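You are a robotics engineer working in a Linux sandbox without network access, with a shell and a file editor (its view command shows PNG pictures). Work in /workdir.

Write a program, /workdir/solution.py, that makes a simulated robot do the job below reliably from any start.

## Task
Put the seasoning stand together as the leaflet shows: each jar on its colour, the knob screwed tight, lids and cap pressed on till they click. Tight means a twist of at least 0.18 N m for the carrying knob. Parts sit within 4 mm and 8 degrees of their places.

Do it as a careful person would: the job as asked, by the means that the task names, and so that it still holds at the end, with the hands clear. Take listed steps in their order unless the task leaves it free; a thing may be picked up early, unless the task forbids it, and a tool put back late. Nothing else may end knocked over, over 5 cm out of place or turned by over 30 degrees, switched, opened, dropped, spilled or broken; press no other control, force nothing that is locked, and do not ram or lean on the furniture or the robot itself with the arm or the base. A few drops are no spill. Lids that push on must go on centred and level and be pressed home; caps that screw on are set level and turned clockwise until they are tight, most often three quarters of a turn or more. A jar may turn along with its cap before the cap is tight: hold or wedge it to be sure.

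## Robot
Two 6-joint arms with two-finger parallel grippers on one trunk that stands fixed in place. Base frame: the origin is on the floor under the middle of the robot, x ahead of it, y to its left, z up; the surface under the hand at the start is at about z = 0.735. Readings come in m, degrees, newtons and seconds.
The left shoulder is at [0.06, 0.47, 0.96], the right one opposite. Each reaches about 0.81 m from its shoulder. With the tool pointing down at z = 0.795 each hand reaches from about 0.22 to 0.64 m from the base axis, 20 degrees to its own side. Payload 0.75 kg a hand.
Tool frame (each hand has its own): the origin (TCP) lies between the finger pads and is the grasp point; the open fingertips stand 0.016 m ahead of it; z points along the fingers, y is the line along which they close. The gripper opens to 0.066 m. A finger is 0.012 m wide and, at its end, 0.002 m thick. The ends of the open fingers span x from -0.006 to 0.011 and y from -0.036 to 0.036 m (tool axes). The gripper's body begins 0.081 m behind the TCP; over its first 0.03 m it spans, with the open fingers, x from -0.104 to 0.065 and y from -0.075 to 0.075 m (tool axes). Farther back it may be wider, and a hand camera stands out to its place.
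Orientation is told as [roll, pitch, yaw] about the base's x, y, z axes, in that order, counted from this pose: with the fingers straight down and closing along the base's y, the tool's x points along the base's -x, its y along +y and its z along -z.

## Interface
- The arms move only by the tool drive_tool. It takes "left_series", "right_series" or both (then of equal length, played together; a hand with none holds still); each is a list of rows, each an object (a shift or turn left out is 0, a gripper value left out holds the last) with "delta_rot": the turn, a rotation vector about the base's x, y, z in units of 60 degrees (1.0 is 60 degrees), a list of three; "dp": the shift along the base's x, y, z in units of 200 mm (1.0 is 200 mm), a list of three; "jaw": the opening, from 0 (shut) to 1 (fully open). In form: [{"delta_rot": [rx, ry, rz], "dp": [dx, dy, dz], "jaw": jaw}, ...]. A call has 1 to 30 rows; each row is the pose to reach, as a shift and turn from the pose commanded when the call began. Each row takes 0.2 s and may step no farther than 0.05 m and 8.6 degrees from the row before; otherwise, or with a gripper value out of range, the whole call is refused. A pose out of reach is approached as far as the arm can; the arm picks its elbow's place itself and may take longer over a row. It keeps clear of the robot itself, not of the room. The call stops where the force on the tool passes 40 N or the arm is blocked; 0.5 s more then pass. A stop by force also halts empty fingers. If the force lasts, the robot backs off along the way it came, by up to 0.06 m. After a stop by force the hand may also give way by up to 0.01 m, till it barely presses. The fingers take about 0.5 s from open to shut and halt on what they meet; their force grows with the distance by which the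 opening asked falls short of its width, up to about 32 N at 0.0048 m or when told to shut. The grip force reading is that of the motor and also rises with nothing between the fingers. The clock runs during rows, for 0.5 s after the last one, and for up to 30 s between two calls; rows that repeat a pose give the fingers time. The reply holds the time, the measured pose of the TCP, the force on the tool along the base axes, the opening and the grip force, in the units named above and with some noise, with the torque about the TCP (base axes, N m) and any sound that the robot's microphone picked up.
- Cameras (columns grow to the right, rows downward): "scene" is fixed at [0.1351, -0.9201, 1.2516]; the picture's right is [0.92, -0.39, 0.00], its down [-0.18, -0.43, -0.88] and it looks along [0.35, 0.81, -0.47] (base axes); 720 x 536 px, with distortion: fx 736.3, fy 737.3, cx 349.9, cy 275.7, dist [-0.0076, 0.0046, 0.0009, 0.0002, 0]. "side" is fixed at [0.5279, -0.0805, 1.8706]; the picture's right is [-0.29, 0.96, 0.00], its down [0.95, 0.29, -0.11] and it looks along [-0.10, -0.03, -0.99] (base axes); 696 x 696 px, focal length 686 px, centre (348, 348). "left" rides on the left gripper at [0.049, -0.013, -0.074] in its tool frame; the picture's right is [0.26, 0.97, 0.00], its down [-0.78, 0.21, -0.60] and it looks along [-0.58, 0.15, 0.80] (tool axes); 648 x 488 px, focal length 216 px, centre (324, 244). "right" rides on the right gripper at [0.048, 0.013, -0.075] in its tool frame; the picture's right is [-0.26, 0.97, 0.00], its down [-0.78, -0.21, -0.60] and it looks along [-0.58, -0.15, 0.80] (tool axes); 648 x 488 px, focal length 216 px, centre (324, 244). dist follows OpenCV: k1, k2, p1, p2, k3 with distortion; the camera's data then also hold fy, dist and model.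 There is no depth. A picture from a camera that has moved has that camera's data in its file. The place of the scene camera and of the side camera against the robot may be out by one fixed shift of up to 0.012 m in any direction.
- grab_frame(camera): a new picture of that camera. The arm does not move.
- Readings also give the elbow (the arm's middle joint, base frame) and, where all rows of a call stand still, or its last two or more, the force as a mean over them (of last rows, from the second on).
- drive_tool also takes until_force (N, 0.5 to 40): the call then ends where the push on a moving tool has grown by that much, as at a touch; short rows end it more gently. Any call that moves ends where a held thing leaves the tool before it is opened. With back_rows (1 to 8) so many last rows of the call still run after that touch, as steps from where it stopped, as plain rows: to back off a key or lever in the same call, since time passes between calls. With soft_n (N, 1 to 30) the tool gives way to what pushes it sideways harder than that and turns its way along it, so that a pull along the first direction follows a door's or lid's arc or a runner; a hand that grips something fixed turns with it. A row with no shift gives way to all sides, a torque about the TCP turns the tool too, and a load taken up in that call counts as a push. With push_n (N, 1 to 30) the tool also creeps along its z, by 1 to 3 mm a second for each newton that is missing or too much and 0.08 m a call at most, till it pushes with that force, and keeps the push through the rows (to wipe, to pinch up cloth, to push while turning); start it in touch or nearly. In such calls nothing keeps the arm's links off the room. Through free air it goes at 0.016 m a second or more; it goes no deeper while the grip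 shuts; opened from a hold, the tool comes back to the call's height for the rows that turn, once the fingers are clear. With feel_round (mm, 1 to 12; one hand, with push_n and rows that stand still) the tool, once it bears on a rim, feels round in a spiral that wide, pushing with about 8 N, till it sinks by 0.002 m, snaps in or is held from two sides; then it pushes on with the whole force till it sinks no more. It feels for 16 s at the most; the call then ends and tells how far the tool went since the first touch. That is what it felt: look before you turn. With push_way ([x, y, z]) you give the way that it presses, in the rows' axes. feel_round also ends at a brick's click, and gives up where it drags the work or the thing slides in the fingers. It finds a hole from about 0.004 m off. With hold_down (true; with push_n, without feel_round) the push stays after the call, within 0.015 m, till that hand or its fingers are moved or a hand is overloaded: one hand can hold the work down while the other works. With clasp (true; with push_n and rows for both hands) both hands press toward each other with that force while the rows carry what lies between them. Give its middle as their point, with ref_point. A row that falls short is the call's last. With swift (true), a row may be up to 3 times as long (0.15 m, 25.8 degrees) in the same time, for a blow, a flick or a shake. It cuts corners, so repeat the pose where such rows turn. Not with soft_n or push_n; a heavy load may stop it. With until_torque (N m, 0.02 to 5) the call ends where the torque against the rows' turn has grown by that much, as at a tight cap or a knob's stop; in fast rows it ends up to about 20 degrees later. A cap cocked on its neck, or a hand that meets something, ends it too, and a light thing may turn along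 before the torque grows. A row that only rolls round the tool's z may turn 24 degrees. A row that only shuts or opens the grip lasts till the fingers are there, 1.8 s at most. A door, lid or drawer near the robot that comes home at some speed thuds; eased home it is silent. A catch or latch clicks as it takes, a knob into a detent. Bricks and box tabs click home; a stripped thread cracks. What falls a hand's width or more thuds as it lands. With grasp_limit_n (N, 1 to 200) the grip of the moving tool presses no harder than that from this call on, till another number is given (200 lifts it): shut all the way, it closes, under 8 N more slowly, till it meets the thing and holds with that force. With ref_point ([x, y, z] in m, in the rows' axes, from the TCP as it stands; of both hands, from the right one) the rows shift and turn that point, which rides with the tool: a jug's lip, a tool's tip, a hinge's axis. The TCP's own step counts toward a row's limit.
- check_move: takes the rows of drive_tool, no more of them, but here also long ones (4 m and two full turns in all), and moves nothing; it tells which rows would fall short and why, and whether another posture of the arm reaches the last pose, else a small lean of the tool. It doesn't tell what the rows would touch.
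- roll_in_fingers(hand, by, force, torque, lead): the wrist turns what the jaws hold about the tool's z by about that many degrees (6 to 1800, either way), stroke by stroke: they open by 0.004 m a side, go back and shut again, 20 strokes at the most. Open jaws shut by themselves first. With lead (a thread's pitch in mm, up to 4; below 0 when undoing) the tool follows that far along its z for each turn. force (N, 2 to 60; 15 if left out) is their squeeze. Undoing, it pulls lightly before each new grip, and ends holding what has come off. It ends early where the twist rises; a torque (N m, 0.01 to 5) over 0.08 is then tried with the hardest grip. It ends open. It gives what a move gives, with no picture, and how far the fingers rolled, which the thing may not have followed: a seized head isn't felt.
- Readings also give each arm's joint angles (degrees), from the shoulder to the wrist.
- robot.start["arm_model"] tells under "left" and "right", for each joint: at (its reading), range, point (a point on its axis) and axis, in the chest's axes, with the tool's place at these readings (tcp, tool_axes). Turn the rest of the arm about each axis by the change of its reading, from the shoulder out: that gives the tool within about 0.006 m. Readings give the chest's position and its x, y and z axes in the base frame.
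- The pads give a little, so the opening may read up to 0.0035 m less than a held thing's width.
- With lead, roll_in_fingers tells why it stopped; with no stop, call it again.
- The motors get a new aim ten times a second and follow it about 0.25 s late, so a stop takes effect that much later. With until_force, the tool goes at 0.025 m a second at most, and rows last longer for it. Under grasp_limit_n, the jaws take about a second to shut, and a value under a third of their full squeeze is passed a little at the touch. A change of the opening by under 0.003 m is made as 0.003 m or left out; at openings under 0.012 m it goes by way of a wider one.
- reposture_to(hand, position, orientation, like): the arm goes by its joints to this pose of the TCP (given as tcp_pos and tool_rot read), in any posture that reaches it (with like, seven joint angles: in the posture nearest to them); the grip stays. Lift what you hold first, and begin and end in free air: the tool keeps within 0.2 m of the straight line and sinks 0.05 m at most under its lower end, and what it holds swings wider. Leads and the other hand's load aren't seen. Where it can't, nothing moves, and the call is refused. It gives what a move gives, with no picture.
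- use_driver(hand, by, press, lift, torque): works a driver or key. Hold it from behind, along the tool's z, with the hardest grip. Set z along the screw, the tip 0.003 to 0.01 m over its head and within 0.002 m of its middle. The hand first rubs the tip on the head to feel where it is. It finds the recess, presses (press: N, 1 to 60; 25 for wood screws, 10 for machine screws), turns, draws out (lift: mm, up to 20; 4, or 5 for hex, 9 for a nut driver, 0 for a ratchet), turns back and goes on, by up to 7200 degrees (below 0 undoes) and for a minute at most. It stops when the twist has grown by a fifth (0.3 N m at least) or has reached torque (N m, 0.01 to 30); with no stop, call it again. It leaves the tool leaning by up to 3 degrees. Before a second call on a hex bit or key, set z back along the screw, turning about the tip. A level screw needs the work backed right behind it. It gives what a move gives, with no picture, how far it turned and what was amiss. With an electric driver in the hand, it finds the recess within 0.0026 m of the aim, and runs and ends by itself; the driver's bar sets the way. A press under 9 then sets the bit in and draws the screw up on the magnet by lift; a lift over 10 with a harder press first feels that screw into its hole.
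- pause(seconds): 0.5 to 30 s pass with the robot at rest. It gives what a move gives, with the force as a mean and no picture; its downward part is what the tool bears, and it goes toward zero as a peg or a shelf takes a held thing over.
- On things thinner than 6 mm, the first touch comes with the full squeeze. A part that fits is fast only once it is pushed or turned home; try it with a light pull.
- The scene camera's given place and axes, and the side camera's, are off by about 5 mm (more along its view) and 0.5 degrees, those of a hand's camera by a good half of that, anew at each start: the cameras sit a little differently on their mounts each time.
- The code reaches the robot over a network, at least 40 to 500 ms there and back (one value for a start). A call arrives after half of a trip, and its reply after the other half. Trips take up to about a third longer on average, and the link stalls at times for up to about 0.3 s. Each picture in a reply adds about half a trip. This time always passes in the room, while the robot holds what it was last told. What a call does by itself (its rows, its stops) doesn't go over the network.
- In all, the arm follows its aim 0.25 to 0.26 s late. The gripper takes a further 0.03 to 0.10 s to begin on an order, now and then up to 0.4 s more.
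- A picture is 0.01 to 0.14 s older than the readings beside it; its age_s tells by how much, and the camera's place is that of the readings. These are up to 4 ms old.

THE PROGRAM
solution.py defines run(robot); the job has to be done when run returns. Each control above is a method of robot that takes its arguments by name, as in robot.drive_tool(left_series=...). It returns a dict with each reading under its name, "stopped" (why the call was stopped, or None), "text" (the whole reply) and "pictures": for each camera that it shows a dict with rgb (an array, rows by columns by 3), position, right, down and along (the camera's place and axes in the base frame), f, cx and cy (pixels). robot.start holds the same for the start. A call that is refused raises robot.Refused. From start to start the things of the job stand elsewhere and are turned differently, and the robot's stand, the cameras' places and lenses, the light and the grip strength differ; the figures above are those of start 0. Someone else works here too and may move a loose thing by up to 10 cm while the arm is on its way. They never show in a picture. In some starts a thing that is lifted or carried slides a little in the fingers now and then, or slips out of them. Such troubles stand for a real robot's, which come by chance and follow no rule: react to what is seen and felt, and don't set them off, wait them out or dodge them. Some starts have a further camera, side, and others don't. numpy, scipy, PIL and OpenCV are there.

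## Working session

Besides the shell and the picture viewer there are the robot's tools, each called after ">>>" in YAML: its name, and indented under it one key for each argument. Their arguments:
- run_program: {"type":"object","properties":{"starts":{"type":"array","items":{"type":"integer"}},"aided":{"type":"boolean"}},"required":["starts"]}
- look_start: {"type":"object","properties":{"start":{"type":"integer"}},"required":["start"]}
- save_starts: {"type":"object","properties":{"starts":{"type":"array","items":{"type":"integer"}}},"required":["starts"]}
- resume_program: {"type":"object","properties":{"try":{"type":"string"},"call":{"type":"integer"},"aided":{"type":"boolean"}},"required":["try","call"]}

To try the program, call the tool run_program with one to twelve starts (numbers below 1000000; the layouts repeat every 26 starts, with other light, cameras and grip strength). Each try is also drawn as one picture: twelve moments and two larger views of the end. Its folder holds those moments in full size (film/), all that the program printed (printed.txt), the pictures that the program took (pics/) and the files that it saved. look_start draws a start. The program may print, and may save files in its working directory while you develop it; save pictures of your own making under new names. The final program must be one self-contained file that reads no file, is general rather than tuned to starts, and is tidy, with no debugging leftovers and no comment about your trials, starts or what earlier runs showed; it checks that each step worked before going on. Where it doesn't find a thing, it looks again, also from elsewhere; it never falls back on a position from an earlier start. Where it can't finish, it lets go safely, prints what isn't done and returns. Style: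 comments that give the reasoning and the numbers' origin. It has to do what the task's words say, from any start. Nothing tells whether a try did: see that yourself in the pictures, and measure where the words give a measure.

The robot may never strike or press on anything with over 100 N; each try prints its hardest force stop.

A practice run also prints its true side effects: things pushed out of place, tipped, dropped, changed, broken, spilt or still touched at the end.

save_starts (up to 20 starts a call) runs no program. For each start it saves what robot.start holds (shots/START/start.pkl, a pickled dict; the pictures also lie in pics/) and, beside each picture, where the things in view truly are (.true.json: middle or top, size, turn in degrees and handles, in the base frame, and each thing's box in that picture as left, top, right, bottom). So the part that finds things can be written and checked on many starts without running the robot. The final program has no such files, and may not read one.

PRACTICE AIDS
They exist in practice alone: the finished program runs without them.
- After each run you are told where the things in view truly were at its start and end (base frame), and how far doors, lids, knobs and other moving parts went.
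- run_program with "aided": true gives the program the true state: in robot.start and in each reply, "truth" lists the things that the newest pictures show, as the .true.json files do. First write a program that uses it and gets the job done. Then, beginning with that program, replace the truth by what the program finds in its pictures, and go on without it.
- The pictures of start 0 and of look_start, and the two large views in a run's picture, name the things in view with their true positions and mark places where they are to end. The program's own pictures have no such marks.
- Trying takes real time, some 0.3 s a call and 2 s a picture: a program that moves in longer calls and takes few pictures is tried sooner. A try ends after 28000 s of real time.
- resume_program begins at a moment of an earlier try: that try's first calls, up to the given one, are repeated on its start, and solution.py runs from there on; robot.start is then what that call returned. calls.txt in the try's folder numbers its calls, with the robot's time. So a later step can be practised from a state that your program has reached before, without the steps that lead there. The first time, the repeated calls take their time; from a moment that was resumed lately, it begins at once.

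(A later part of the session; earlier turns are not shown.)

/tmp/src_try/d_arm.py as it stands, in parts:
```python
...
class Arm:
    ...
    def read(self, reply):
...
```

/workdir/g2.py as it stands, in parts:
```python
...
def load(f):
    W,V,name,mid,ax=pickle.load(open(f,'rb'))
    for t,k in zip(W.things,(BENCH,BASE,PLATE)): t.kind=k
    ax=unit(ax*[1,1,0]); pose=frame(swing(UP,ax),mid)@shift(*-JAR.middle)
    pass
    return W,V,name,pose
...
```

View /workdir/v/fin.png

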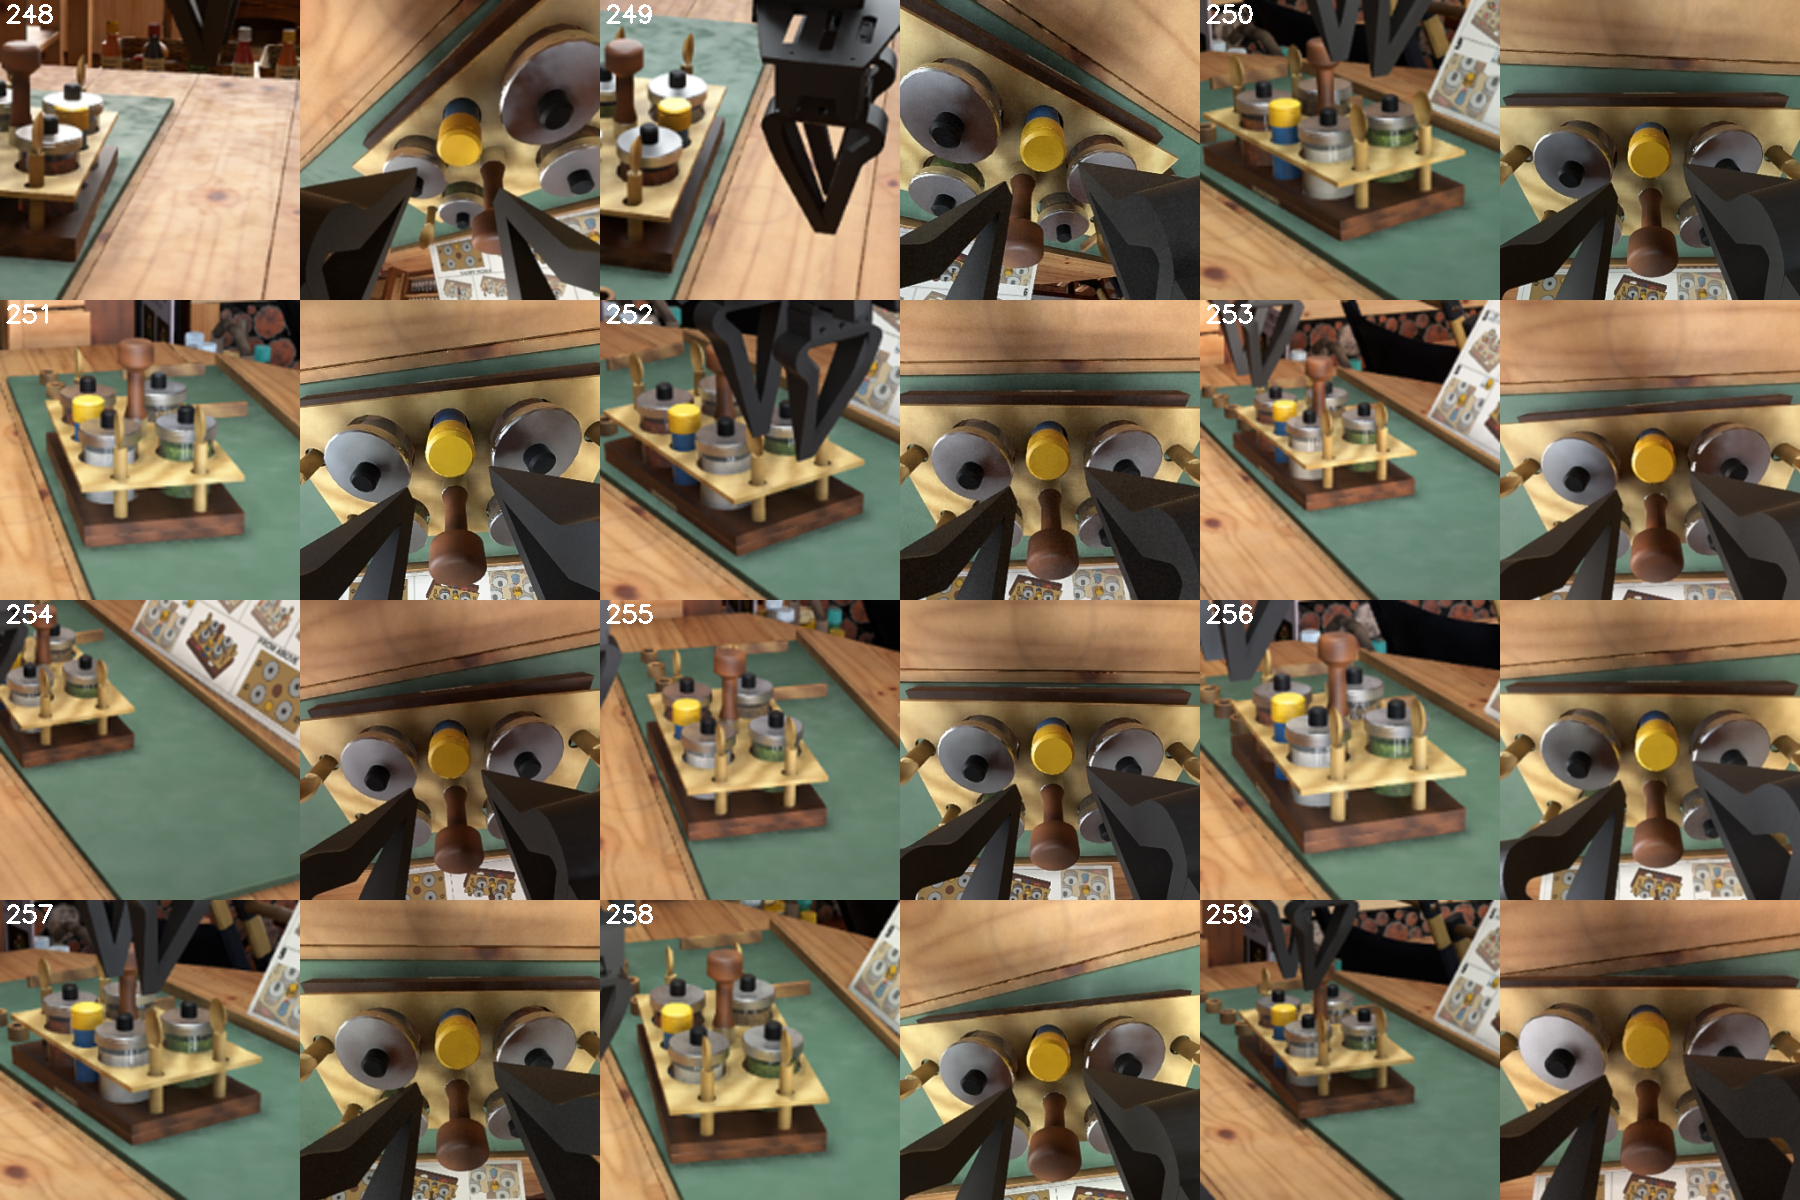

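```bash
cd /workdir; python pl.py 028_start258 "(300,560)" | awk '{print $1,$2,$3,$4,$5,$6}' | sed -E 's/\.([] ])/\1/g' | paste - - - - | cut -c1-190
```

```text
301_right 555.5 [412 -30 946] [	308_right 569.6 [412 -31 947] [	316_right 591.7 [411 -29 946] [	324_right 612.8 [411 -30 946] [
332_right 634.5 [410 -31 944] [	341_right 656.5 [409 -31 944] [	351_right 679.7 [408 -32 944] [	359_right 697.4 [408 -33 943] [
368_right 714.3 [407 -33 943] [	377_right 727.5 [407 -33 942] [	385_right 748.2 [407 -33 941] [	394_right 771.2 [ 409 -105 941]
403_right 779.9 [ 471 -140 942]	406_right 785.3 [ 499 -332 932]	408_right 786.9 [ 499 -328 908]	410_right 788.0 [ 500 -327 887]
413_right 794.3 [ 499 -327 909]	416_right 797.3 [297 -84 904] [	421_right 800.9 [302 -86 923] [	424_left 804.1 [284 15 892] [
427_right 809.7 [ 230 -173 1014]	429_right 811.5 [ 332 -166 1013]	432_left 818.7 [310 92 996] [	434_left 822.2 [ 229 80 1010]
437_left 825.8 [290 76 900] [	439_left 827.6 [289 76 875] [	441_left 829.3 [291 68 854] [	447_left 838.8 [292 68 877] [
449_left 840.7 [457 48 927] [	452_left 843.9 [455 48 923] [	456_left 847.0 [453 50 908] [	461_left 851.4 [455 48 888] [
463_left 853.4 [455 48 888] [	465_left 860.0 [454 48 888] [	470_left 865.4 [454 47 877] [	474_left 871.2 [449 55 924] [
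477_right 874.8 [ 475 -386 928]	479_right 877.6 [ 475 -383 903]	481_right 879.4 [ 475 -383 879]	484_right 887.0 [ 473 -383 902]
486_right 889.0 [ 474 -181 946]	491_right 894.1 [ 477 -180 940]	493_right 896.2 [ 477 -181 931]	499_right 903.3 [ 478 -180 902]
501_right 905.7 [ 478 -180 902]	505_right 922.7 [ 479 -180 904]	511_right 932.7 [ 477 -182 890]	514_right 935.3 [ 477 -186 941]
516_right 941.2 [ 297 -319 916]	518_right 950.7 [ 294 -320 891]	520_right 954.6 [ 298 -320 867]	525_right 961.8 [ 305 -321 894]
527_right 963.7 [376 11 947] [	531_right 977.2 [374 9 941] [	533_right 979.1 [373 12 925] [	538_right 990.5 [371 10 899] [
542_right 995.1 [394 -9 913] [	547_right 1001.6 [412 -26 932] [	550_right 1005.9 [ 306 -262 901]	555_right 1010.4 [ 317 -243 923]
557_right 1011.6 [ 366 -171 1015]	559_right 1013.7 [ 379 -283 1014]		
```

```bash
cd /workdir; python - <<'E'
import pickle,glob,numpy as np
for d in sorted(glob.glob('runs/027_start*')):
    L=pickle.load(open(d+'/log.pkl','rb'))
    T=[l for l in L if 'until_torque' in l[2]]; side='left' if 'left_series' in T[-1][2] else 'right'
    free=[l[3][side+'_moment'][2] for l in T[2:-4] if not l[3]['stopped']]
    clicks=sum(any(s in str(l[3].get('heard')) for s in('snap','click')) for l in L)
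    print(d[-3:],'strokes',len(T),'Mz free %.2f'%np.median(free),'last',[(l[3][side+'_moment'][2],bool(l[3]['stopped'])) for l in T[-3:]],'clicks',clicks)
print(T[-1][3]['stopped'])
E
```

```text
214 strokes 23 Mz free 0.12 last [(0.15, False), (-0.34, True), (-0.43, True)] clicks 5
237 strokes 28 Mz free 0.11 last [(0.14, False), (-0.25, True), (-0.38, True)] clicks 5
238 strokes 26 Mz free 0.14 last [(0.58, False), (-0.39, True), (-0.38, True)] clicks 5
239 strokes 25 Mz free 0.12 last [(0.13, False), (-0.33, True), (-0.36, True)] clicks 5
240 strokes 27 Mz free 0.13 last [(0.47, False), (-0.34, True), (-0.27, True)] clicks 5
241 strokes 19 Mz free 0.10 last [(0.1, False), (-0.37, True), (-0.4, True)] clicks 5
242 strokes 25 Mz free 0.12 last [(0.59, False), (-0.36, True), (-0.38, True)] clicks 5
243 strokes 23 Mz free 0.11 last [(0.13, False), (-0.3, True), (-0.41, True)] clicks 5
244 strokes 32 Mz free 0.12 last [(0.1, False), (-0.28, True), (-0.4, True)] clicks 5
245 strokes 25 Mz free 0.11 last [(0.1, False), (-0.21, True), (-0.31, True)] clicks 5
246 strokes 24 Mz free 0.12 last [(0.12, False), (-0.32, True), (-0.35, True)] clicks 5
247 strokes 25 Mz free 0.15 last [(0.13, False), (-0.34, True), (-0.37, True)] clicks 5
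stopped in row 3 (right hand): the torque grew by the amount asked; the commanded pose is now the measured one
```

```bash
cd /workdir; python - <<'E'
import pickle,glob,numpy as np,re
for d in sorted(glob.glob('runs/027_start*')):
    L=pickle.load(open(d+'/log.pkl','rb')); went=re.findall(r'stroke (\w+) went (-?\d+)',open(d+'/log.txt').read())
    T=[l for l in L if 'until_torque' in l[2]]; side='left' if 'left_series' in T[-1][2] else 'right'
    out=[]
    for l,w in zip(T[-5:],went[-5:]):
        p=next(m for m in L if m[0]>l[0] and m[1]=='grab_frame'); tr=p[3]['truth']
        k=[x for x in tr if 'knob' in x['name']]; pl=[x for x in tr if 'plate' in x['name']]
        out.append('%s%s k%s p%s z%s'%(w[0][0],w[1],k and int(k[0]['yaw']),pl and int(pl[0]['yaw']),k and round(k[0]['centre'][2]*1000,1)))
    print(d[-3:],' | '.join(out))
L=pickle.load(open('runs/027_start245/log.pkl','rb')); T=[l for l in L if 'until_torque' in l[2]]
for l in L:
    if T[-3][0]-1<=l[0]<=T[-1][0]+2 and l[1]=='drive_tool': print(l[0],len(l[2]['right_series']),l[2]['right_series'][-1]['jaw'].__round__(2),l[3]['right_tool_rot'],l[3]['right_wrist_force'],l[3]['right_moment'],l[3]['right_gripper_width'],l[3]['stopped'] and l[3]['stopped'][:20],l[3].get('heard'))
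print([x for x in L[T[-1][0]+1][3]['truth'] if 'knob' in x['name']])
E
```

```text
214 F130 k-19 p-91 z845.0 | F130 k-151 p-91 z845.0 | F129 k-151 p-91 z845.0 | T84 k125 p-92 z845.0 | T2 k123 p-91 z845.0
237 F119 k-127 p-92 z845.0 | F120 k-127 p-92 z845.0 | F120 k117 p-92 z845.0 | T118 k117 p-92 z845.0 | T1 k116 p-92 z845.0
238 F129 k3 p-92 z845.0 | F129 k-93 p-93 z845.0 | F128 k-93 p-93 z845.0 | T1 k-93 p-93 z845.0 | T0 k-93 p-93 z845.0
239 F131 k7 p-91 z845.0 | F131 k-122 p-92 z845.0 | F129 k-122 p-92 z845.0 | T68 k168 p-92 z845.0 | T5 k167 p-92 z845.0
240 F130 k-164 p-92 z845.0 | F130 k97 p-93 z845.0 | F129 k97 p-93 z845.0 | T4 k97 p-93 z845.0 | T5 k97 p-92 z845.0
241 F149 k128 p-90 z845.0 | F149 k-21 p-90 z845.0 | F149 k-21 p-90 z845.0 | T70 k-92 p-91 z845.0 | T1 k-95 p-91 z845.0
242 F130 k8 p-92 z845.0 | F130 k-96 p-93 z845.0 | F129 k-96 p-93 z845.0 | T2 k-95 p-92 z845.0 | T2 k-95 p-92 z845.0
243 F140 k129 p-91 z845.0 | F140 k-11 p-91 z845.0 | F139 k-11 p-91 z845.0 | T59 k-67 p-92 z845.0 | T8 k-69 p-92 z845.0
244 F100 k-135 p-90 z845.0 | F101 k121 p-90 z845.0 | F101 k121 p-90 z845.0 | T55 k71 p-91 z845.0 | T3 k70 p-89 z845.0
245 F130 k161 p-93 z845.0 | F131 k29 p-94 z845.0 | F131 k29 p-94 z845.0 | T86 k-57 p-94 z845.0 | T2 k-60 p-93 z845.0
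246 F130 k-34 p-93 z845.0 | F130 k-165 p-93 z845.0 | F130 k-165 p-93 z845.0 | T77 k116 p-94 z845.0 | T2 k116 p-93 z845.0
247 F128 k24 p-91 z845.0 | F128 k-106 p-91 z845.0 | F128 k-106 p-91 z845.0 | T83 k170 p-92 z845.0 | T1 k168 p-91 z845.0
293 30 0.0 [-3.4, -20.0, 25.0] [-13.4, -10.7, 14.8] [0.36, 0.15, 0.12] 0.0321 None None
294 14 0.0 [-2.5, -22.0, -16.8] [-10.5, -9.7, 12.4] [0.24, 0.11, 0.1] 0.0321 None None
295 2 0.0 [-2.6, -21.1, -17.4] [-10.0, -12.8, -4.8] [0.28, -0.3, 0.02] 0.0321 None None
296 2 0.71 [-2.6, -21.1, -17.4] [-3.4, -4.3, -0.3] [-0.02, 0.11, -0.05] 0.0471 None None
298 22 0.71 [-1.3, -16.9, 113.2] [-12.4, -8.2, -1.1] [-0.01, -0.06, -0.08] 0.0471 None None
299 2 0.0 [-1.3, -17.1, 113.6] [-3.8, -3.2, 0.5] [0.03, 0.04, 0.09] 0.0318 None None
300 2 0.0 [-1.3, -17.2, 113.8] [-10.7, -6.4, 14.8] [0.09, -0.08, -0.16] 0.0318 None None
301 30 0.0 [-4.1, -20.7, 27.6] [-0.5, 0.5, 2.1] [0.19, -0.09, -0.21] 0.0321 stopped in row 30 (r None
302 2 0.71 [-3.8, -20.4, 28.0] [-1.0, 0.2, 0.0] [0.02, -0.04, -0.05] 0.0471 None None
304 15 0.71 [-1.9, -17.4, 114.2] [-11.6, -8.3, -1.1] [0.01, -0.06, -0.1] 0.0471 None None
305 1 0.71 [-2.0, -17.5, 113.8] [-9.3, -7.5, -1.3] [0.0, -0.12, 0.08] 0.0471 None None
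306 1 0.71 [-2.0, -17.6, 113.5] [9.4, 8.0, -0.1] [-0.1, 0.02, -0.03] 0.0471 None None
307 2 0.0 [-1.9, -17.5, 113.5] [-4.8, -2.9, 0.5] [0.2, -0.03, 0.04] 0.0321 None None
308 2 0.0 [-2.0, -17.5, 113.5] [4.4, 4.7, 16.7] [-0.24, 0.52, 0.06] 0.0321 None None
309 30 0.0 [-1.5, -17.1, 110.7] [-12.0, -8.6, 0.4] [0.0, -0.24, -0.31] 0.0321 stopped in row 3 (ri None
310 2 0.71 [-1.5, -17.2, 111.1] [-6.6, -5.1, 0.6] [-0.05, 0.1, -0.07] 0.0471 None None
[{'name': 'carrying knob', 'centre': [0.468, -0.064, 0.845], 'size': [0.034, 0.034, 0.09], 'yaw': -60.0, 'tilt': 0, 'foot_top_z': [0.8, 0.89]}]
```

```bash
cd /workdir; python pl.py 028_start258 "[394,403,406,408,410,413,416,421,424,427,429,432,434,437,439,441]" 4; cp v/a.png v/b.png; python pl.py 028_start258 "[527,531,533,538,542,547,550,555,557,559,561,563,565,566,567,568,569,570,571,572,573,574,575,576]" 4
```

```text
(no output)
```

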